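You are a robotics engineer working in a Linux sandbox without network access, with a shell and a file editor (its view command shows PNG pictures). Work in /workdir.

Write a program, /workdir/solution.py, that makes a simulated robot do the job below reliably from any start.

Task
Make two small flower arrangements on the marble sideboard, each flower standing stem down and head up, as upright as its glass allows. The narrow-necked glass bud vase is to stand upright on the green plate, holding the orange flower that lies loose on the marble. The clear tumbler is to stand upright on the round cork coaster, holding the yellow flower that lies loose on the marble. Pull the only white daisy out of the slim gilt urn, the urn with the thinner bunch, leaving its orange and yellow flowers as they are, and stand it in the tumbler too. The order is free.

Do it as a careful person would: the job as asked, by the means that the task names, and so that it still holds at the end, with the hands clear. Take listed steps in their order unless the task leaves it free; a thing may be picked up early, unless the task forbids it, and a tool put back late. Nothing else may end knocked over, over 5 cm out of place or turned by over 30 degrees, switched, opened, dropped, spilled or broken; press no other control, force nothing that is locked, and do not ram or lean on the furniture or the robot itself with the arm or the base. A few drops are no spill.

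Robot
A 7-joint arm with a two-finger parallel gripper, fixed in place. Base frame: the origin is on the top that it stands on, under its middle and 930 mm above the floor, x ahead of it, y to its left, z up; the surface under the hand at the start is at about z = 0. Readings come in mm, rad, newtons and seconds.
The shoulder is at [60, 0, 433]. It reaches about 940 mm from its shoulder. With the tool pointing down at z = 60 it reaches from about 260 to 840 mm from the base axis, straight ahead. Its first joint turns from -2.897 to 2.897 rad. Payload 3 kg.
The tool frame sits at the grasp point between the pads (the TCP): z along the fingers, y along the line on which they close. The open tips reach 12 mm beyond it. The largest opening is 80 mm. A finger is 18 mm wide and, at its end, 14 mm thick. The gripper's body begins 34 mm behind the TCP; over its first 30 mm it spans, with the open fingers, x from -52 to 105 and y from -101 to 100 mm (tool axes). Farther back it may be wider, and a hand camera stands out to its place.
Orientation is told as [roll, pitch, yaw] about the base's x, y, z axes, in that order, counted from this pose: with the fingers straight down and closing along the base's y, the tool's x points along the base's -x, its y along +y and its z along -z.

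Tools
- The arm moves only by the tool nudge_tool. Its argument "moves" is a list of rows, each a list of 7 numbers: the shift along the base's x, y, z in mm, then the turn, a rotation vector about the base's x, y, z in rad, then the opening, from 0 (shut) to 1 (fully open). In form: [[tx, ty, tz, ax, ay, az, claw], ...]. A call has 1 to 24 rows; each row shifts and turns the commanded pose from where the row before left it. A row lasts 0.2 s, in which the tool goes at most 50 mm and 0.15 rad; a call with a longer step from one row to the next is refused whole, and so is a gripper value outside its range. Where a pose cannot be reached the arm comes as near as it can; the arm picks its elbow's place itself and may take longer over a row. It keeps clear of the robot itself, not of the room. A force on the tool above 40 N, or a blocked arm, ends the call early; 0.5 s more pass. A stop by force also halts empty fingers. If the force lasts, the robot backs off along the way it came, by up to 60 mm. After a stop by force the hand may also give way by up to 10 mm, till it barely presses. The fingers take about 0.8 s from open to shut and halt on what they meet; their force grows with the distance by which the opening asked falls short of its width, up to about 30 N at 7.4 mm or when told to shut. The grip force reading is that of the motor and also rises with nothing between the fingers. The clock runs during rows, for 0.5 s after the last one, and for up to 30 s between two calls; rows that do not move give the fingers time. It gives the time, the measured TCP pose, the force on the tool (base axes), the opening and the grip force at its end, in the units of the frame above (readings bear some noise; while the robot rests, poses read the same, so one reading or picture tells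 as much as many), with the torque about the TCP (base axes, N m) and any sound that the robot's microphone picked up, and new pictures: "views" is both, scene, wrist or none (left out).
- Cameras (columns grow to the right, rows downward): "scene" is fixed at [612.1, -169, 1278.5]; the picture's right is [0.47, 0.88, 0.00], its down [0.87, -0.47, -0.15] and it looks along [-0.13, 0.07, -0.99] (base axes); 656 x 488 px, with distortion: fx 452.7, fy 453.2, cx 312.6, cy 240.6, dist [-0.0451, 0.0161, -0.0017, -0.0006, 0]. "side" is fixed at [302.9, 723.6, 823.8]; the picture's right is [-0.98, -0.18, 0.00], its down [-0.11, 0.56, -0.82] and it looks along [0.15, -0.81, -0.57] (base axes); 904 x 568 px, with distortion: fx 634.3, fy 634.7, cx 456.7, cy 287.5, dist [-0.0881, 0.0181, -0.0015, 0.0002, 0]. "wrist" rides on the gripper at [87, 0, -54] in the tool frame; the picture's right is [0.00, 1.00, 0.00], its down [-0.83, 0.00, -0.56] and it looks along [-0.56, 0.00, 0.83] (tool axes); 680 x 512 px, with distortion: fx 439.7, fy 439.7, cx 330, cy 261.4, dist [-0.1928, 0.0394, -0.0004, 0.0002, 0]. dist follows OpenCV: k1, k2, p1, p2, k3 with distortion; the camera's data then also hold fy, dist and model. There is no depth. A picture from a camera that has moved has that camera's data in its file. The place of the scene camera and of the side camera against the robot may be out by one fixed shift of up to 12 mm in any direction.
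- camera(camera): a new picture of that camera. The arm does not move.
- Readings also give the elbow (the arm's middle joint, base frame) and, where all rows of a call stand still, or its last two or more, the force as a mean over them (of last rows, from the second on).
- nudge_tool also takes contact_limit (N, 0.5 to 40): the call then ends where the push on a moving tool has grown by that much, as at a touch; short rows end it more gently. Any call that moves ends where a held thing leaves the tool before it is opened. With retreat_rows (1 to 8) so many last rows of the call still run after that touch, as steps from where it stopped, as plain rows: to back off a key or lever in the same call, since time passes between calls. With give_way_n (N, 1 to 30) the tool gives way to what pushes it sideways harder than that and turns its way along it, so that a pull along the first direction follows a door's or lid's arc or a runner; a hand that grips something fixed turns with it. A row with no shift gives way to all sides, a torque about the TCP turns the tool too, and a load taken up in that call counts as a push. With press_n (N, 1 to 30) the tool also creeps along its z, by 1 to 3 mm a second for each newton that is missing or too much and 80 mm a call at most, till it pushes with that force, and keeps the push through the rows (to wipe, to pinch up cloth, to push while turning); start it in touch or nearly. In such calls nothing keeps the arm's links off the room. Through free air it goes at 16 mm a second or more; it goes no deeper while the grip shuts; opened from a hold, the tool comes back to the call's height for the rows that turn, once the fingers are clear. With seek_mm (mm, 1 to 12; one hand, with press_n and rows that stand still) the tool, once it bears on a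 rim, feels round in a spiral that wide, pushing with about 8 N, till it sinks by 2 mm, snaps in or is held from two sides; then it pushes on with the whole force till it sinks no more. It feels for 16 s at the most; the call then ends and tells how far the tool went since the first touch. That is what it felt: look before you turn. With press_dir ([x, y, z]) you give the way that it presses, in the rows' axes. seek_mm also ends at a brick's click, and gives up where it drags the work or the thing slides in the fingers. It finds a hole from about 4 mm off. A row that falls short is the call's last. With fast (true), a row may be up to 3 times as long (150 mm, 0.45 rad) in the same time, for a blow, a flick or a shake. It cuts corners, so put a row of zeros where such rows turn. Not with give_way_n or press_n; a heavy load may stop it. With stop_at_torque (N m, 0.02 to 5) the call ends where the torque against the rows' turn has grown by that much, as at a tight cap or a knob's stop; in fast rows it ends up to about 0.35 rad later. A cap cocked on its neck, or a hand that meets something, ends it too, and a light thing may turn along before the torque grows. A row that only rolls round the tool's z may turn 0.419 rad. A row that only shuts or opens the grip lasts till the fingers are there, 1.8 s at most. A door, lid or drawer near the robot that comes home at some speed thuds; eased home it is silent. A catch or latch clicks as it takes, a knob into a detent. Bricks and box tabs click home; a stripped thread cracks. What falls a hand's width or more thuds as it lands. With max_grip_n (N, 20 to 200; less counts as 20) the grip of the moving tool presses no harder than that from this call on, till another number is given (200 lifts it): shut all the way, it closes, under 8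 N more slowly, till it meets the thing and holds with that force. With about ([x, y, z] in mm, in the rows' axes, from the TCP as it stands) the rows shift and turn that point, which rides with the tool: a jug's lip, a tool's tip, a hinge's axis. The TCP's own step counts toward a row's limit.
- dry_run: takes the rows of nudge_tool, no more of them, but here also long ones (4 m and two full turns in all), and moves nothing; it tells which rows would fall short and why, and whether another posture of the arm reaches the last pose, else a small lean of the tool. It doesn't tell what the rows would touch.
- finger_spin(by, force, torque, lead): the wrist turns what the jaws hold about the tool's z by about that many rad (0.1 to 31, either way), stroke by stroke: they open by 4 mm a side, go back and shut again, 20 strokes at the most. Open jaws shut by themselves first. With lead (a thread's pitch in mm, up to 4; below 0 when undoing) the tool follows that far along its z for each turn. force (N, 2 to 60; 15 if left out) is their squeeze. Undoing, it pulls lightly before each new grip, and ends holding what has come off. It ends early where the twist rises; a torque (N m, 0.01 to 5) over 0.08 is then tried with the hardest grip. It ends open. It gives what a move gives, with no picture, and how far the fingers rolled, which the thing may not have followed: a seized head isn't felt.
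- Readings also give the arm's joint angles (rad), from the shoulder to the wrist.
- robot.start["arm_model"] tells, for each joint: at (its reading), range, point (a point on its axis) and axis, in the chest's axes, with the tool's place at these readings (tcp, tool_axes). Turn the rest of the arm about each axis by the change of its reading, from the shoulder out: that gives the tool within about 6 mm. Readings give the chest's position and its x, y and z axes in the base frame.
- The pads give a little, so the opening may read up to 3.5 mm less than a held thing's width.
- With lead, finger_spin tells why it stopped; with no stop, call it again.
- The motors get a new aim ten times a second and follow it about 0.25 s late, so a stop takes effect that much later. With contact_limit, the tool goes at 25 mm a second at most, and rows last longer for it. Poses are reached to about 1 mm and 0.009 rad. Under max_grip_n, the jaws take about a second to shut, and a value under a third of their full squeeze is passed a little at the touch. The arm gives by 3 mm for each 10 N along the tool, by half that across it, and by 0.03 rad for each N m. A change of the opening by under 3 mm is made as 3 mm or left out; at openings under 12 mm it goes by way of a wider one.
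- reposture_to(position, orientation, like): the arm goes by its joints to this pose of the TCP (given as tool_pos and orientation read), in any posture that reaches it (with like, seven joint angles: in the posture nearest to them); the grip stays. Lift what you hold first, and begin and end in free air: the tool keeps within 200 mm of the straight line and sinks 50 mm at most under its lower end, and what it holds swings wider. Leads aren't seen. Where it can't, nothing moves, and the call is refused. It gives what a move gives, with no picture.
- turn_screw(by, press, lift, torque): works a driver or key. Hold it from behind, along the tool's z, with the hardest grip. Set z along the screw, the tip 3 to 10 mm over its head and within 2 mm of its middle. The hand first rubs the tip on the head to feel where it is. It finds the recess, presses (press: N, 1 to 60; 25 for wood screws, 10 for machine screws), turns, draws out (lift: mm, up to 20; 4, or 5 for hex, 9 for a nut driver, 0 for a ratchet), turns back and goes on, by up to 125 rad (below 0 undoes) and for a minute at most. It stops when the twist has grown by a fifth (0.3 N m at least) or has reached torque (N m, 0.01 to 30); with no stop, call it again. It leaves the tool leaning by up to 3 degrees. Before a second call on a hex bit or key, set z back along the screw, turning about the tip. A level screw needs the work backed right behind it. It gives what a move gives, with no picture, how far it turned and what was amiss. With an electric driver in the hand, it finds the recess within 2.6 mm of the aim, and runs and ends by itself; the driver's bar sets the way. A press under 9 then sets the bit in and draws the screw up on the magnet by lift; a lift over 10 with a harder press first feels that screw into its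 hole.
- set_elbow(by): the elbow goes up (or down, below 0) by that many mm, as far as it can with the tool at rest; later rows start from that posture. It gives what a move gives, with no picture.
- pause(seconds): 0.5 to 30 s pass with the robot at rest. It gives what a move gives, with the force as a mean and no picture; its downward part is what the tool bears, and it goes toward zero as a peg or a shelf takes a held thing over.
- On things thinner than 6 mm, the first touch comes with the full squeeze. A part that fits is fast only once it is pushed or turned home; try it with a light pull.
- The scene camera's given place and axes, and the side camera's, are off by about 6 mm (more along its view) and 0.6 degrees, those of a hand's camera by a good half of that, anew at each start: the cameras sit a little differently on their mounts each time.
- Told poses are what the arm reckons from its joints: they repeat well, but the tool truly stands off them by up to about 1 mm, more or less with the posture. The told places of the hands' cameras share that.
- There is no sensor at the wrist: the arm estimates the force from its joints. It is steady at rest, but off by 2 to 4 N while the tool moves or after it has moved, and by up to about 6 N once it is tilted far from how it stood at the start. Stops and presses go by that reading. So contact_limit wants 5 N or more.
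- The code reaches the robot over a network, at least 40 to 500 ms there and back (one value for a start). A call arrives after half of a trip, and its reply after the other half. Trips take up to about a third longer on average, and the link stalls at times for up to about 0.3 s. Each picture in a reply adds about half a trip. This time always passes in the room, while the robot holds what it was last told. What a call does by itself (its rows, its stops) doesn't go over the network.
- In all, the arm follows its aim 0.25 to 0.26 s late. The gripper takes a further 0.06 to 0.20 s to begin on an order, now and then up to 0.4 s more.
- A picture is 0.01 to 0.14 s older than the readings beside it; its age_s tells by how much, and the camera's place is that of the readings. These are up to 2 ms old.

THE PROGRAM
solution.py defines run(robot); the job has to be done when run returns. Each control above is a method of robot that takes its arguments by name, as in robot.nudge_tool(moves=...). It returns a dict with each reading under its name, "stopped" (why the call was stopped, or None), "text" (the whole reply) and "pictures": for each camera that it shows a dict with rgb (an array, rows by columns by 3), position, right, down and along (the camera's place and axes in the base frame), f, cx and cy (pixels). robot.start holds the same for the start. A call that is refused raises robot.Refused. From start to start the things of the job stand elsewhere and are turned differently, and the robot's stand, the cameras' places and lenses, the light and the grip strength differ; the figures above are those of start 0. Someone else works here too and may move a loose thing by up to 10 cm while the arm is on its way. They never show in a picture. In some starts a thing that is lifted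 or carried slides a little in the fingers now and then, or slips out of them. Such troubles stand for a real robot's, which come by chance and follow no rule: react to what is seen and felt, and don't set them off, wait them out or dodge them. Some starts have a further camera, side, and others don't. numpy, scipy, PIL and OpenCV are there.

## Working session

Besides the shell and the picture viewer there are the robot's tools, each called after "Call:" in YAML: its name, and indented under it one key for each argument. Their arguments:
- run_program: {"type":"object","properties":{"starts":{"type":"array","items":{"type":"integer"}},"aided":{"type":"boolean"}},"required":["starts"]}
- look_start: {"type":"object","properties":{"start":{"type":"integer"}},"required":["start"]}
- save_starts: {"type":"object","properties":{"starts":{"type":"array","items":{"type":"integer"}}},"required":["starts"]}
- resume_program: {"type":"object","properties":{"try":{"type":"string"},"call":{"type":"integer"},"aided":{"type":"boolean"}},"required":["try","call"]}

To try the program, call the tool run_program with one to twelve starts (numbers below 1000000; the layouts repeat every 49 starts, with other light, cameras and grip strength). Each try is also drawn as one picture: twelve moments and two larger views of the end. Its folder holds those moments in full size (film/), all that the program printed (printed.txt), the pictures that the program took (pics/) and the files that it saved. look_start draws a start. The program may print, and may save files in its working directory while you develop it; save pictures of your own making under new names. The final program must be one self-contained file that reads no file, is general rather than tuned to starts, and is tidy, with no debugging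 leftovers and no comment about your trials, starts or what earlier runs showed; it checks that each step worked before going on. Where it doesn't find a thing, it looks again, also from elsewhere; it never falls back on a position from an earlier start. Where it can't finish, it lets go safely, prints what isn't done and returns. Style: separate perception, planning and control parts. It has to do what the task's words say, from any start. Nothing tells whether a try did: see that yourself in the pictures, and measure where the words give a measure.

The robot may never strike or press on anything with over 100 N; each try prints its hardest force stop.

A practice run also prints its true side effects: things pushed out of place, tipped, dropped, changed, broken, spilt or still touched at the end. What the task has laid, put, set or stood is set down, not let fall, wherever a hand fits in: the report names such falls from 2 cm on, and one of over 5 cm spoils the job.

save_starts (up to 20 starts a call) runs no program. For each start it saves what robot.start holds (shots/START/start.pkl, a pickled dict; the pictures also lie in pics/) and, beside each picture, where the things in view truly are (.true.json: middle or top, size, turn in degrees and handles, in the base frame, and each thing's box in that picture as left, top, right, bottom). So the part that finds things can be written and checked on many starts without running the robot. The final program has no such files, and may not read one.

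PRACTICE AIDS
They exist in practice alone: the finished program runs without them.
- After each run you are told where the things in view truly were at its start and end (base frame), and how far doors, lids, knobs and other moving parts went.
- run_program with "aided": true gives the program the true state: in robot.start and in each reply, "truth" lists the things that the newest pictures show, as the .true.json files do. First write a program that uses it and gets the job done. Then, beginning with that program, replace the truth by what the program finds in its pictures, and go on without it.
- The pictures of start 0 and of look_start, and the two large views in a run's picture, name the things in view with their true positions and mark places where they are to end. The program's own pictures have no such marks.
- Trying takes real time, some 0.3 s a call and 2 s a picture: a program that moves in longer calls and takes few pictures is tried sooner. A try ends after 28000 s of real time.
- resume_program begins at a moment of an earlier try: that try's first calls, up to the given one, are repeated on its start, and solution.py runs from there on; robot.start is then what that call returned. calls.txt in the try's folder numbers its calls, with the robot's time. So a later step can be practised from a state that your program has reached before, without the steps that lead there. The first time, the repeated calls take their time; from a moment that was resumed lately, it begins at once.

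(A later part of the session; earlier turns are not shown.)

```bash
cd /workdir && cat src/36_moves.py src/40_control.py
```

```text
# =============================================================================
# Planning: where to look from
# =============================================================================

CAMERA_AT, CAMERA_ALONG = np.array([86.7, 0.0, -53.7]), unit([-0.562, 0.0, 0.827])
AROUND = np.radians(np.arange(0, 360, 15))
SIGHT_PAST_FINGERS, SIGHT_PAST_BLOOM = 0.12, 0.39    # how far above the picture's middle to aim


def camera_pose(eye, along, right, raised=SIGHT_PAST_FINGERS):
    """The tool pose that puts the wrist camera at a point, sighting along a direction."""
    sideways = np.array([0.0, 1.0, 0.0])
    axes = tool_axes(along, right) @ tool_axes(turn(sideways, raised) @ CAMERA_ALONG, sideways).T
    return make_pose(axes, eye - axes @ CAMERA_AT)


def lookout_pose(azimuth):
    """A pose high and close to the robot's own axis, from which it sees as far as it can reach."""
    return camera_pose(heading(azimuth) * 280 + UP * 800, leaning(azimuth, 0.42), heading(azimuth), 0.15)


def look_options(layout, target, distance, hand, tilts, ignore=(), unlike=(), raised=SIGHT_PAST_FINGERS):
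    """Poses from which the wrist camera sees a target with bare marble behind it.

    Sights like those of some earlier views are avoided; things to ignore may be in the way of the sight.
    """
    room, sight_room = room_of(layout), room_of(layout, [*ignore, PLATE, COASTER])
    options = []
    for tilt, tilt_cost in tilts:
        for azimuth in AROUND[::2] if tilt else AROUND[:1]:
            along = leaning(azimuth, tilt)
            eye, ground = target - along * distance, target + along * target[2] / np.cos(tilt)
            if eye @ layout.marble.along < 60:
                continue
            line = np.linspace(eye, ground, 30)
            gap = min(sight_room.distance(line).min(), stand_distance(line).min() + 20)
            cost = tilt_cost + 3 * np.clip(1 - gap / 60, 0, 2) ** 2 + 3 * (not layout.marble.holds(ground, 30))
            cost += sum(8 * max(1 - angle_between(along, target - view.eye) / 0.7, 0) for view in unlike)
            for roll in AROUND[::3]:
                right = turn(along, roll) @ heading(azimuth + np.pi / 2)
                pose = camera_pose(eye, along, right, raised)
                same_roll = sum(0.5 * (1 + right @ view.pose[:3, 0]) for view in unlike[-2:])
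                options.append(Manoeuvre([Leg(pose, room, hand)], cost + same_roll + 0.3 * (1 + pose[2, 2])))
    return options


# =============================================================================
# Planning: moving a glass
# =============================================================================

APPROACH_OPENING = {VASE: 64.0, TUMBLER: 36.0}
SPINS = np.radians([0, 25, -25, 50, -50, 80, -80, 110, -110, 145, -145])


def glass_grips(glass, foot):
    """Tool poses, with costs, that hold the vase by its neck or the tumbler by its wall.

    The hand tilts so that its camera keeps looking down on the rim.
    """
    for azimuth in AROUND:
        for tilt in np.radians([0, 15, 25, 35, 45, 55] + [68, 80] * (glass is VASE)):
            axes = tool_axes(leaning(azimuth, tilt), heading(azimuth - np.pi / 2))
            cost = 1.2 * (tilt - 0.2) ** 2
            if glass is VASE:
                yield make_pose(axes, foot + UP * (glass.height - 20) - axes[:, 2] * PAD_MIDDLE), cost
                continue
            for outward in (axes[:, 1], -axes[:, 1]):
                on_wall = turn(np.cross(UP, outward), TUMBLER_TAPER) @ axes
                wall = foot + outward * (glass.radius - 1.6) + UP * (glass.height - 11)
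                yield make_pose(on_wall, wall - on_wall[:, 2] * PAD_MIDDLE), cost


def glass_approach(glass, grip):
    """The two poses by which the open hand comes to a grip, and leaves it."""
    if glass is VASE:
        return shifted(grip, -grip[:3, 2] * 50 + UP * 20), shifted(grip, -grip[:3, 2] * 25)
    return shifted(grip, -grip[:3, 2] * 30 + UP * 40), shifted(grip, UP * 30)


def glass_picks(layout, glass, goal):
    """Legs: before the glass, just before it, at it, lifted."""
    foot, room = layout.places[glass], room_of(layout, [glass])
    whole_room, free_room = room_of(layout), room_of(layout, [glass, *layout.kinds_in(glass)])
    open_hand = Hand(APPROACH_OPENING[glass])
    options = []
    for grip, cost in glass_grips(glass, foot):
        far, near = glass_approach(glass, grip)
        full_hand = Hand(20.0, glass_load(layout, glass, grip), near_top=True)
        at_goal = min(0.15 * spin ** 2 + stretch_cost(greatest_bend(carried(grip, foot, goal, spin))) for spin in SPINS)
        legs = [Leg(far, whole_room, open_hand), Leg(near, room, open_hand), Leg(grip, room, open_hand),
                Leg(shifted(grip, UP * 20), free_room, full_hand)]
        options.append(Manoeuvre(legs, cost + at_goal / 2))
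    return options


def carried(pose, foot, place, spin):
    """The tool's pose once the foot of the glass that it holds is at a place, spun about the upright."""
    return shifted(turned_about(pose, about_z(spin), foot), place - foot)


def glass_carries(layout, glass, load, pose, foot, goal):
    """Ways to carry a held glass upright to a goal, no higher than need be.

    The last four legs: over the goal, set down, and two by which the open hand leaves.
    """
    carrying, setting, leaving = Hand(20.0, load, near_top=True), Hand(20.0), Hand(APPROACH_OPENING[glass])
    aloft = [glass, *layout.kinds_in(glass)]
    room, low_room = room_of(layout, aloft), room_of(layout, [*aloft, PLATE, COASTER])
    across = unit(np.cross(goal - foot, UP))
    options = []
    for spin in SPINS:
        down = carried(pose, foot, goal, spin)
        far, near = glass_approach(glass, down)
        ending = [Leg(down, room, setting), Leg(near, room, leaving), Leg(far, room, leaving)]
        if not np.isfinite(least_cost(Manoeuvre(ending))):
            continue
        for height in (40.0, 80.0, 125.0, 185.0):
            for detour in (0, 70, -70, 140, -140):
                start, end = at_height(foot, height), at_height(goal, height)
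                middle = (start + end) / 2 + across * detour
                route = [start, (start + middle) / 2, middle, (middle + end) / 2, end]
                legs = [Leg(carried(pose, foot, place, spin * k / 4), low_room, carrying) for k, place in enumerate(route)]
                cost = 0.15 * spin ** 2 + (height - 40) / 25 + abs(detour) / 150 + 5 * (not layout.marble.holds(middle, 60))
                options.append(Manoeuvre([Leg(pose, low_room, setting)] + legs + ending, cost))
    return options


def plan_glass_pick(layout, glass, goal, now):
    """The pick from which a glass can best be carried to a goal."""
    def carry(pick):
        grip, lifted = pick.poses[2:]
        foot = layout.places[glass] + lifted[:3, 3] - grip[:3, 3]
        carries = glass_carries(layout, glass, glass_load(layout, glass, grip), lifted, foot, goal)
        return cheapest(carries, pick.last_joints, stay=True)
    return best_with_sequel(ranked(glass_picks(layout, glass, goal), now, 16), carry)


# =============================================================================
# Planning: moving a flower
# =============================================================================

STEM_OPENING = 32.0
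OPEN_TIPS = np.array([(x, side * (STEM_OPENING / 2 + 14), 12.0) for x in (-9, 9) for side in (-1, 1)])
DAISY_HOLD_IN_URN = 218.0
HOVER = 4.0     # the height of a stem's tip over a glass's floor while it is moved sideways


@dataclass(frozen=True)
class Seat:
    """How a flower is brought to rest in its glass. Radii count towards the wall that it leans on."""
    tip_radius: float
    lean: float
    way_in: tuple       # the tip's radius above the glass, low in it, and before the last slow stretch


# The straight yellow flower stays up by the tumbler's wall if no gap is left there: it is eased a little beyond it.
# The daisy's bent stem is steady only across the tumbler, with its tip in the floor's far corner and its bend down.
SEATS = {ORANGE: Seat(0.0, 0.0, (0.0, 0.0, 0.0)),
         YELLOW: Seat(34.0, 0.05, (12.0, 20.0, 27.0)),
         DAISY: Seat(-30.5, 0.68, (-4.0, -25.0, -29.0))}
AS_PICKED = Flower.pointing(YELLOW, [-YELLOW.hold, 0, PAD_MIDDLE], np.array([1.0, 0, 0]), UP)


@dataclass
class Stance:
    """A flower as it is to stand, and the way from its glass's axis to the wall that it rests on."""
    flower: Flower
    out: np.ndarray
    cost: float = 0.0


def stem_grip(flower, distance, axes):
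    return make_pose(axes, flower.at(distance) - axes[:, 2] * PAD_MIDDLE)


def stem_picks(layout, flower):
    """Picks of a flower that lies, or leans in a glass, with the camera on the side of its head.

    Legs: before the stem, at it, and two by which the flower comes free of the marble or the glass.
    """
    glass, stem = layout.holder_of(flower), flower.upper_axis
    room, hand = room_of(layout, [flower.kind]), Hand(STEM_OPENING, near_top=glass is None)
    square = tool_axes(-np.cross(stem, np.cross(UP, stem)), np.cross(stem, UP))
    rolls = np.radians([0, 12, -12, 24, -24]) if glass is None else wrap(AROUND)
    options = []
    for pitch in np.radians([0, 10, -10, 20]):
        for roll in rolls:
            for nearer in (0.0, 10.0):
                axes = turn(stem, roll) @ turn(square[:, 1], -pitch) @ square
                grip = stem_grip(flower, flower.kind.hold - nearer, axes)
                tips = to_base(grip, OPEN_TIPS)
                raised = max((layout.surface(tips) + 2.0 - tips[:, 2]).max(), 0.0)
                if raised > 5.0:
                    continue
                grip = shifted(grip, -axes[:, 2] * raised)
                full = Hand(5.0, flower_load(flower.in_frame(grip), flower.kind.knee * bool(glass)), near_top=True)
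                loose = shifted(grip, flower.axis * 22 + UP * 6 if glass else UP * 35)
                free = shifted(loose, UP * (glass.depth if glass else 35))
                legs = [Leg(shifted(grip, -axes[:, 2] * 70), room, hand), Leg(grip, room, hand),
                        Leg(loose, room, hand), Leg(free, room, full)]
                cost = 12 * pitch ** 2 + (8 if glass is None else 1) * roll ** 2 + nearer / 10 + raised / 3
                options.append(Manoeuvre(legs, cost))
    return options


def urn_picks(layout, daisy):
    """Picks of the daisy's stem from over the middle of the bunch, with the camera on top.

    Legs: before the stem, at it, drawn out of the holder, above the bunch.
    """
    room, hand = room_of(layout, [DAISY]), Hand(STEM_OPENING)
    options = []
    for aside in np.radians([0, 8, -8, 16, -16, 25, -25]):
        azimuth = bearing(daisy.frame[:3, 0]) + aside
        for pitch in np.radians([30, 34, 38, 42]):
            along = leaning(azimuth, np.pi / 2 - pitch)
            grip = stem_grip(daisy, DAISY_HOLD_IN_URN, tool_axes(along, np.cross(along, daisy.upper_axis)))
            lifts = [HOLDER_TOP - HOLDER_FLOOR + 15, BUNCH_TOP - HOLDER_FLOOR + 25]
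            poses = [shifted(grip, -heading(azimuth) * 35 + UP * 14), grip] + [shifted(grip, UP * lift) for lift in lifts]
            options.append(Manoeuvre([Leg(pose, room, hand) for pose in poses], 3 * aside ** 2 + 6 * (pitch - np.radians(30))))
    return options


def plan_flower_pick(layout, flower, now):
    picks = urn_picks if layout.holder_of(flower) is SLIM_URN else stem_picks
    return cheapest(picks(layout, flower), now)


def realigned(poses, old, new):
    """Poses that were planned round one estimate of a flower, moved to another."""
    hold = old.at(old.kind.hold)
    motion = shifted(turned_about(np.eye(4), turn_between(old.upper_axis, new.upper_axis), hold), new.at(new.kind.hold) - hold)
    return [motion @ pose for pose in poses]


def pinched(held):
    """A flower in the tool frame, once the closing pads have turned and pushed its stem into their plane."""
    stem = held.upper_axis
    between = held.head + stem * ((UP * PAD_MIDDLE - held.head) @ stem)
    motion = turned_about(np.eye(4), turn_between(stem, stem * [1, 0, 1]), between)
    return held.moved(shifted(motion, -between * [0, 1, 0]))


def crowding(layout, flower):
    """How unwelcome it is that a flower in the tumbler is so near to the other one, or to the vase."""
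    low, cost = np.linspace(0, 100, 11), 0.0
    for other in (layout.flowers[kind] for kind in layout.kinds_in(TUMBLER)):
        stems = np.linalg.norm(flower.at(low)[:, None] - other.at(low), axis=-1).min()
        cost += 20 * max(1 - stems / 28, 0) ** 2 + 3 * (max(95 - level_gap(flower.head, other.head), 0) / 20) ** 2
    if layout.knows(VASE):
        cost += 6 * max(1 - level_gap(flower.head, layout.places[VASE]) / 260, 0) ** 2
    return cost + 4 * (not layout.marble.holds(flower.head, 60))


def stances(layout, held):
    """The ways in which a held flower may stand in its glass; the yellow one best with the pads square to the wall."""
    kind, glass, seat = held.kind, GLASS_FOR[held.kind], SEATS[held.kind]
    floor = layout.places[glass] + UP * glass.floor
    fingers = bearing(held.frame[2, :2])
    found = []
    for azimuth in AROUND:
        out = heading(azimuth)
        tip, axis = floor + out * seat.tip_radius, -leaning(azimuth + np.pi, seat.lean)
        for spin in AROUND[::3] if kind is YELLOW else [fingers]:
            flower = Flower.pointing(kind, tip, axis, heading(azimuth + spin - fingers))
            cost = crowding(layout, flower) if glass is TUMBLER else 0.0
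            found.append(Stance(flower, out, cost + 1.5 * np.sin(spin) ** 2 * (kind is YELLOW)))
    return found


def insertion(layout, held, stance, rooms=None):
    """Legs: the tip above the glass, low in it, hovering over its floor, and at its place."""
    kind, seat = held.kind, SEATS[held.kind]
    room, open_room = rooms or insertion_rooms(layout, kind)
    down = stance.flower.frame @ np.linalg.inv(held.frame)
    above, low, hovering = (shifted(down, stance.out * (radius - seat.tip_radius) + UP * height)
                            for radius, height in zip(seat.way_in, (GLASS_FOR[kind].depth + 24, 14.0, HOVER)))
    full, upper = Hand(5.0, flower_load(held), True), Hand(5.0, flower_load(held, kind.hold))
    legs = [Leg(above, open_room, full), Leg(low, open_room, full), Leg(hovering, room, upper), Leg(down, room, upper)]
    return Manoeuvre(legs, stance.cost, stance)


def insertion_rooms(layout, kind):
    return room_of(layout, [kind]), room_of(layout, [kind, GLASS_FOR[kind], PLATE, COASTER])


def retreats(layout, kind, pose):
    """Ways for the wide open hand to leave a flower; the yellow one back and down, out from under a head that might sink."""
    room, hand, options = room_of(layout, [kind]), Hand(), []
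    back = -pose[:3, 2]
    if kind is not YELLOW:
        clear = shifted(pose, back * 75)
        return [Manoeuvre([Leg(stop, room, hand) for stop in (pose, clear, shifted(clear, UP * rise))], (130 - rise) / 60)
                for rise in (130.0, 90.0, 50.0)]
    for sink in (45.0, 25.0, 0.0):
        clear = shifted(pose, heading(bearing(back)) * 75 - UP * sink)
        for aside in (0.0, 0.35, -0.35, 0.7, -0.7):
            for length in (140.0, 100.0, 60.0, 10.0):
                away = shifted(clear, heading(bearing(back) + aside) * length)
                legs = [Leg(stop, room, hand) for stop in (pose, clear, away, shifted(away, UP * (130 + sink)))]
                options.append(Manoeuvre(legs, 2 * aside ** 2 + (45 - sink) / 30 + (140 - length) / 50))
    return options


def plan_insertion(layout, held, now):
    """The best way to stand a held flower in its glass and to get away; the daisy leaves room for the yellow flower."""
    def sequel(option):
        retreat = cheapest(retreats(layout, held.kind, option.poses[-1]), option.last_joints, stay=True)
        if retreat and held.kind is DAISY and not layout.is_done(YELLOW):
            after = replace(layout, flowers={DAISY: option.note.flower})
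            second = plan_insertion(after, AS_PICKED, option.joints)
            retreat.cost += second.cost / 2 if second else 20.0
        return retreat
    rooms = insertion_rooms(layout, held.kind)
    options = [insertion(layout, held, stance, rooms) for stance in stances(layout, held)]
    return best_with_sequel(ranked(options, now, 10), sequel, 0.3)


def lay_downs(layout, held):
    """Ways to lay a held flower on the bare marble. Legs: above its place, at it, the open hand risen."""
    room, full = room_of(layout), Hand(5.0, flower_load(held), near_top=True)
    in_tool, span = tool_axes(held.head - held.tip, np.array([0, 1.0, 0])), norm(held.head - held.tip)
    options = []
    for tip in Chart.over(layout.marble, 90.0).points.reshape(-1, 3) + UP * STEM_RADIUS:
        for azimuth in AROUND[::3]:
            chord = heading(azimuth) * span + UP * (RESTING_HEAD - STEM_RADIUS)
            if layout.marble.holds([tip, tip + chord], 90).all():
                axes = tool_axes(chord, heading(azimuth - np.pi / 2)) @ in_tool.T
                down = make_pose(axes, tip - axes @ held.tip)
                above = shifted(down, UP * 70)
                options.append(Manoeuvre([Leg(above, room, full), Leg(down, room, full), Leg(above, room, Hand(STEM_OPENING))]))
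    return options


# =============================================================================
# Control: the robot's calls
# =============================================================================

TOUCH_FORCE, BUMP_FORCE = 6.0, 9.0
EMPTY_OPENING = 0.5


class Setback(Exception):
    """A step did not go as planned."""


class Arm:
    """Moves the tool and keeps the newest readings."""

    def __init__(self, robot):
        self.robot = robot
        self.reading = robot.start
        self.asked_opening = FULL_OPENING

    @property
    def pose(self):
        axes = Rotation.from_euler('xyz', self.reading['orientation']).as_matrix() @ TOOL_DOWN
        return make_pose(axes, self.reading['tool_pos'])

    @property
    def joints(self):
        return np.array(self.reading['joint angles'], float)

    @property
    def opening(self):
        return float(self.reading['opening'])

    @property
    def grips(self):
        return self.asked_opening == 0 and self.opening > EMPTY_OPENING

    def send(self, steps, views='none', **limits):
        """Runs steps (shift and turn) as rows, and tells why they stopped early, if they did."""
        rows = [[float(v) for v in step] + [self.asked_opening / FULL_OPENING] for step in steps]
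        for first in range(0, len(rows), 24):
            self.reading = self.robot.nudge_tool(moves=rows[first:first + 24], views=views, **limits)
            if self.reading['stopped']:
                return self.reading['stopped']
        return None

    def glide(self, poses, step=25.0, contact=None):
        """Moves straight from pose to pose; with contact, a push of so many newtons ends the move."""
        steps, before = [], self.pose
        for goal in poses:
            for pose in poses_between(before, goal, step, min(step / 250, 0.14)):
                steps.append([*(pose[:3, 3] - before[:3, 3]), *rotvec(pose[:3, :3] @ before[:3, :3].T)])
                before = pose
        return self.send(steps, **({} if contact is None else {'contact_limit': contact}))

    def move(self, poses, step=25.0, contact=None):
        """Like glide, where nothing should end the move early."""
        stop = self.glide(poses, step, contact)
        if stop:
            raise Setback(f'a move ended early ({stop})')

    def touch(self, pose, step=2.5):
        """Moves towards a pose, and tells whether something was met on the way."""
        return bool(self.glide([pose], step, TOUCH_FORCE))

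    def set_opening(self, opening):
        if opening != self.asked_opening:
            self.asked_opening = opening
            self.send(np.zeros((3, 6)))

    def hop(self, joints):
        pose = tool_pose(joints)
        angles = Rotation.from_matrix(pose[:3, :3] @ TOOL_DOWN).as_euler('xyz')
        try:
            self.reading = self.robot.reposture_to(position=pose[:3, 3].tolist(), orientation=angles.tolist(),
                                                   like=joints.tolist())
        except self.robot.Refused:
            return self.glide([tool_pose(q) for q in np.linspace(self.joints, joints, 7)[1:]], 40.0)
        return self.reading['stopped']

    def travel(self, way):
        """Follows a way by the joints; if something stops the arm, it goes back to where it last was free."""
        for joints in short_hops(way):
            before = self.joints
            if stop := self.hop(joints):
                self.hop(before)
                raise Setback(f'a move ended early ({stop})')

    def picture(self, camera):
        self.send(np.zeros((1, 6)), views=camera)
        return self.reading['pictures'][camera]
```

```bash
cd /workdir && cat src/15_things.py src/28_observer.py
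```

```text
# =============================================================================
# The things and their sizes
# =============================================================================

@dataclass(frozen=True)
class Round:
    """A round thing, known in pictures by the circle of its upper edge."""
    name: str
    radius: float
    height: float
    floor: float    # height of the face that it carries things on
    rings: tuple    # its outline, as rings: inner, outer, low, high, rounding

    @property
    def depth(self):
        return self.height - self.floor


@dataclass(frozen=True)
class Urn:
    name: str
    looks: tuple    # where petals are, and are not: inner, outer, height, weight
    rings: tuple


@dataclass(frozen=True)
class Kind:
    """A kind of flower. Lengths run along the stem from its tip."""
    name: str
    length: float   # to the middle of the head
    knee: float     # to the bend in the stem
    bend: float
    hold: float     # to where the fingers take it
    most_lean: float    # at which it counts as standing well in its glass

    def points(self, distance):
        """Points of the stem, in the flower's frame."""
        upper = np.maximum(np.asarray(distance, float) - self.knee, 0)
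        return np.stack([upper * np.sin(self.bend), 0 * upper, distance - upper * (1 - np.cos(self.bend))], axis=-1)

    def ring(self, distance, radius, count):
        """Points round the upper stem, in the flower's frame."""
        return self.points(distance) + circle_points(np.zeros(3), radius, count) @ turn([0, 1, 0], self.bend).T


VASE = Round('bud vase', 11.0, 149.7, 12.0, ((0, 15, 0, 68, 20), (0, 0, 60, 138, 14)))
TUMBLER = Round('tumbler', 38.8, 91.2, 12.0, ((0, 38, 0, 90, 3),))
PLATE = Round('green plate', 99.2, 19.5, 6.0, ((0, 96, 0, 4, 3), (75, 97, 0, 17, 3)))
COASTER = Round('cork coaster', 50.3, 3.0, 6.0, ((0, 48, 0, 4, 2),))
SWAY = Round('room that a flower may fall into', 0.0, 0.0, 0.0, ((0, 150, 130, 240, 45),))
SUPPORT = {VASE: PLATE, TUMBLER: COASTER}
OFF_CENTRE = {PLATE: 16.0, COASTER: 13.0}   # how far from its middle a glass may stand
TUMBLER_TAPER, RIM_WIDTH = 0.06, 4.5

SLIM_URN = Urn('slim urn', ((100, 128, 360, 1.0), (72, 92, 235, 0.8), (142, 165, 350, -0.8), (0, 55, 250, -1.0)),
               ((0, 72, 0, 100, 5), (0, 70, 120, 240, 30), (0, 108, 290, 300, 36), (116, 116, 330, 366, 31)))
FULL_URN = Urn('full urn', ((120, 155, 340, 1.0), (0, 45, 5, 0.7), (190, 220, 340, -0.9), (75, 105, 0, -0.4)),
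               ((0, 72, 0, 100, 5), (0, 80, 130, 240, 35), (0, 0, 330, 330, 182)))
HOLDER_FLOOR, HOLDER_TOP, BUNCH_TOP = 184.0, 236.0, 397.0
HOLDER_PLAY = 0.016     # the lean of a stem in its hole of the urn's holder

ORANGE = Kind('orange flower', 222.0, 120.0, 0.0, 172.0, 0.3)
YELLOW = Kind('yellow flower', 222.0, 120.0, 0.0, 172.0, 0.3)
DAISY = Kind('white daisy', 262.0, 120.0, 0.218, 208.0, 0.77)
GLASS_FOR = {DAISY: TUMBLER, YELLOW: TUMBLER, ORANGE: VASE}
STEM_RADIUS, HEAD_RADIUS = 2.5, 33.0
LEAF_DEPTH = 30.0       # the leaves begin this far below the middle of a head
DISC_RISE, DISC_RADIUS = 4.0, 8.5       # the daisy's yellow disc, above the middle of its head
RESTING_HEAD = 22.5     # the middle of a lying flower's head above the marble
MARBLE_DEPTH, WORK_LENGTH = 692.0, 1000.0
MIRROR_FRAME = 62.0     # how far the mirror's frame stands out from the wall
SCONCE_AT = (-690.0, 110.0)     # along the wall from the slim urn, and out from the wall
SCONCE_RING = (0, 290, 590, 1100, 20)


@dataclass
class Flower:
    """A flower's frame has its origin at the tip, z up the stem and x the way that the stem bends."""
    kind: Kind
    frame: np.ndarray

    @classmethod
    def pointing(cls, kind, tip, axis, bend_way):
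        return cls(kind, make_pose(tool_axes(axis, np.cross(axis, bend_way)), tip))

    @property
    def tip(self):
        return self.frame[:3, 3]

    @property
    def axis(self):
        return self.frame[:3, 2]

    @property
    def upper_axis(self):
        return self.axis * np.cos(self.kind.bend) + self.frame[:3, 0] * np.sin(self.kind.bend)

    @property
    def head(self):
        return self.at(self.kind.length)

    def at(self, distance):
        return to_base(self.frame, self.kind.points(distance))

    def moved(self, pose):
        return Flower(self.kind, pose @ self.frame)

    def in_frame(self, pose):
        return self.moved(np.linalg.inv(pose))

    def outline(self):
        """Convex bodies that cover the head and the stem."""
        kind = self.kind
        head = [kind.ring(kind.length + rise, radius, 16) for rise, radius in ((10, 20), (2, 36), (-LEAF_DEPTH, 18))]
        stem = [kind.ring(distance, 3 * STEM_RADIUS, 6) for distance in (0, kind.knee, kind.hold)]
        return [to_base(self.frame, np.vstack(rings)) for rings in (head, stem)]


@dataclass
class Marble:
    """The sideboard's top: a strip between the wall and the front edge."""
    outward: np.ndarray
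    front: float

    @property
    def back(self):
        return self.front - MARBLE_DEPTH

    @property
    def along(self):
        """The way along the wall that lies ahead of the robot."""
        across = np.cross(UP, self.outward)
        return across * np.sign(across[0])

    def holds(self, points, margin=0.0):
        depth = np.asarray(points) @ self.outward
        return (depth > self.back + margin) & (depth < self.front - margin)


@dataclass
class Layout:
    """Where things are believed to be. A place is the middle of a thing's foot."""
    marble: Marble = None
    urns: dict = field(default_factory=dict)
    places: dict = field(default_factory=dict)
    flowers: dict = field(default_factory=dict)
    held: object = None     # the glass, or the kind of flower, that is in the hand

    def surface(self, points):
        """The height of the marble, the coaster or the plate under some points."""
        heights = np.zeros(np.shape(points)[:-1])
        for support in SUPPORT.values():
            if support in self.places:
                out = np.linalg.norm((points - self.places[support])[..., :2], axis=-1) / support.radius
                heights = np.where(out < 1, np.interp(out, [0.65, 1], [support.floor, support.height]), heights)
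        return heights

    def floor_of(self, holder):
        """The middle and the radius of the floor on which stems stand in a glass or urn."""
        if holder is SLIM_URN:
            return self.urns[holder] + UP * HOLDER_FLOOR, 45.0
        return self.places[holder] + UP * holder.floor, 31.0 if holder is TUMBLER else 24.0

    def holder_of(self, flower):
        """The glass or urn that a flower stands in, if any."""
        if flower.axis[2] > 0.5:
            for glass in SUPPORT:
                if glass in self.places and level_gap(flower.tip, self.places[glass]) < 48 and flower.tip[2] < glass.height:
                    return glass
            if flower.tip[2] > HOLDER_FLOOR - 10 and level_gap(flower.tip, self.urns[SLIM_URN]) < 60:
                return SLIM_URN
        return None

    def kinds_in(self, glass):
        return [kind for kind, flower in self.flowers.items() if self.holder_of(flower) is glass]

    def knows(self, thing):
        return thing in self.urns or thing in self.places or thing in self.flowers

    def is_done(self, thing):
        """Whether a glass stands on its support, or a flower upright in its glass."""
        if thing in SUPPORT:
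            support = SUPPORT[thing]
            return (self.knows(thing) and self.knows(support)
                    and level_gap(self.places[thing], self.places[support]) < OFF_CENTRE[support])
        return thing in self.kinds_in(GLASS_FOR[thing]) and angle_between(self.flowers[thing].axis, UP) < thing.most_lean


# =============================================================================
# Perception: keeping the layout up to date
# =============================================================================

THINGS = (SLIM_URN, FULL_URN, PLATE, COASTER, VASE, TUMBLER, DAISY, YELLOW, ORANGE)
FROM_AFAR, FROM_NEAR = 0.1, 0.3     # how well a flower's stem has to match
HUE_BETWEEN = 38.5                  # between orange and yellow petals
CLOSE_BY, SHIFTED = 30.0, 130.0     # how far off a thing is looked for: as measured, and as someone may have moved it


def is_plain(circle, thing):
    """Whether a circle can be trusted by itself: veins in the marble may look like a part of the vase's rim."""
    return thing is not VASE or circle.share > 0.72


def may_be(kind, hue):
    """Whether a marigold of some hue may be of a kind; the backs of its petals look redder than their faces."""
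    return hue > HUE_BETWEEN - 1.5 if kind is YELLOW else hue < HUE_BETWEEN + 1.5


class Observer:
    """Holds the layout and changes it by what pictures show."""

    def __init__(self):
        self.layout, self.mount, self.sightings = Layout(), Mount(), {}

    @property
    def missing(self):
        return [thing for thing in THINGS if not self.layout.knows(thing) and thing is not self.layout.held]

    def forget(self, *things):
        for thing in things:
            for table in (self.layout.urns, self.layout.places, self.layout.flowers, self.sightings):
                table.pop(thing, None)

    def disturb(self, glass):
        """Takes note that a glass may be nudged, so that earlier sights no longer tell its exact place."""
        for thing in (glass, SUPPORT[glass]):
            self.sightings.pop(thing, None)

    def past_urns(self, views):
        outlines = urn_outlines(self.layout)
        return [view.without(outlines) for view in views]

    def note(self, thing, view, circle):
        """Takes in one sight of a round thing; the last few sights of it, unmoved, give its place."""
        places, sightings = self.layout.places, self.sightings.get(thing)
        if view.mount is None:
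            places.setdefault(thing, circle.centre - UP * thing.height)
            return
        sight = Sightings(circle.centre[2], [view.told], [unit(to_local(view.pose, circle.centre))])
        if sightings and level_gap(circle.centre, places[thing]) < self.mount.leeway(sightings, sight):
            sightings.poses += sight.poses
            sightings.rays += sight.rays
        else:
            self.sightings[thing] = sight
            self.mount.series += [sight] * (thing is not COASTER)   # its edge has no sharp height
        self.mount.adjust()
        for known, sightings in self.sightings.items():
            hits, weights = sightings.hits(self.mount.pose)
            places[known] = at_height(np.average(hits[-3:], 0, weights[-3:] ** 2), sightings.height - known.height)

    def spot(self, thing, view, reach=CLOSE_BY):
        """Measures a round thing within reach of its believed place, and tells whether it was seen."""
        for limit in sorted({CLOSE_BY, reach}):
            circle = find_circle(self.past_urns([view])[0], thing, self.layout, self.layout.places[thing], limit)
            if circle and (limit == CLOSE_BY or is_plain(circle, thing)):
                self.note(thing, view, circle)
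                return True
        return False

    def lies_still(self, support, view):
        """Whether the colour of a half hidden support fits its believed place about as well as any near it."""
        chart = Chart.around(self.layout.places[support], 3 * support.radius, support.radius / 16)
        colour, seen = chart.lay(view, view.glaze if support is PLATE else view.cork, support.height)
        evidence = ((colour > 0.35) - np.float32(0.35)) * seen
        fit = cv2.filter2D(evidence, -1, chart.ring(-chart.pitch, 0.94 * support.radius), borderType=cv2.BORDER_CONSTANT)
        return fit[48, 48] > fit[16:81, 16:81].max() - 0.08

    def search_round(self, thing, views):
        found = [(circle, view) for view in views if (circle := find_circle(view, thing, self.layout)) and is_plain(circle, thing)]
        if found:
            circle, best = max(found, key=lambda pair: pair[0].share + 0.3 * pair[1].trust)
            self.note(thing, best, circle)
            for view in views:
                if view is not best and view.mount:
                    self.spot(thing, view)

    def match_flower(self, kind, views, holder, least, others, near=None):
        """A flower of some shape in a holder or lying, maybe near a guess, apart from other flowers."""
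        if holder is not SLIM_URN:
            heads = [ball_points(other.head, HEAD_RADIUS) for other in others if kind is not DAISY]
            views = [view.without(heads) for view in self.past_urns(views)]
        about = near.head if near else self.layout.floor_of(holder)[0] + UP * 180 if holder else self.layout.marble.along * 450
        search = FlowerSearch(views, self.layout, kind, holder, about, others)
        guesses = search.guesses() if holder else search.shaken(near.frame[None], 15.0, 5000) if near else search.lying_guesses()
        flower, stem, head = search.best(guesses)
        return flower if head > least + 0.1 and (stem > least or holder is SLIM_URN) else None    # a bunch hides its stems

    def measure_flower(self, kind, views, holder):
        """Measures a flower from near, in a holder or else lying, and tells whether it was seen."""
        flowers = self.layout.flowers
        others = [flower for flower in flowers.values() if flower.kind is not kind]
        if holder:
            flower = self.match_flower(kind, views, holder, FROM_NEAR, others)
        else:
            flower = (self.match_flower(kind, views, None, FROM_NEAR, others, flowers[kind])
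                      or self.match_flower(kind, views[-1:], None, FROM_NEAR, others))
            if flower and kind is not DAISY and not may_be(kind, petal_hue(views, flower)):
                return False
        if flower:
            flowers[kind] = flower
        return flower is not None

    def shows_flower(self, flower, view):
        """Whether a picture from close by shows a flower where it is believed to be."""
        holder = self.layout.holder_of(flower)
        stem, head = FlowerSearch([view], self.layout, flower.kind, holder, flower.head).matches(flower.frame[None], 4.0)[:2, 0]
        return head > 0.25 and (stem > 0.2 or flower.kind is DAISY)

    def search_flowers(self, views):
        flowers = self.layout.flowers
        for kind, holder in ((DAISY, SLIM_URN), (DAISY, TUMBLER), (YELLOW, TUMBLER), (ORANGE, VASE), (DAISY, None)):
            if kind in self.missing and (holder is None or self.layout.knows(holder)):
                if flower := self.match_flower(kind, views, holder, FROM_AFAR, flowers.values()):
                    flowers[kind] = flower
        wanted, lying = [kind for kind in (ORANGE, YELLOW) if kind in self.missing], []
        for kind in wanted:
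            if flower := self.match_flower(kind, views, None, FROM_AFAR, [*flowers.values(), *lying]):
                lying.append(flower)
        hues = [petal_hue(views, flower) for flower in lying]
        for flower, hue in zip(lying, hues):
            kind = wanted[-1] if hue > (np.mean(hues) if len(hues) == 2 else HUE_BETWEEN) else wanted[0]
            if may_be(kind, hue):
                flowers[kind] = Flower(kind, flower.frame)

    def survey(self, views):
        """Searches some pictures for all that is missing."""
        layout = self.layout
        layout.marble = layout.marble or find_marble(views)
        for urn in (SLIM_URN, FULL_URN):
            if not layout.knows(urn):
                place = find_urn(views, layout.marble, urn, layout.urns.values()) if layout.marble else None
                if place is None:
                    return
                layout.urns[urn] = place
        for thing in self.missing:
            if isinstance(thing, Round):
                self.search_round(thing, self.past_urns(views))
        self.search_flowers(views)
```

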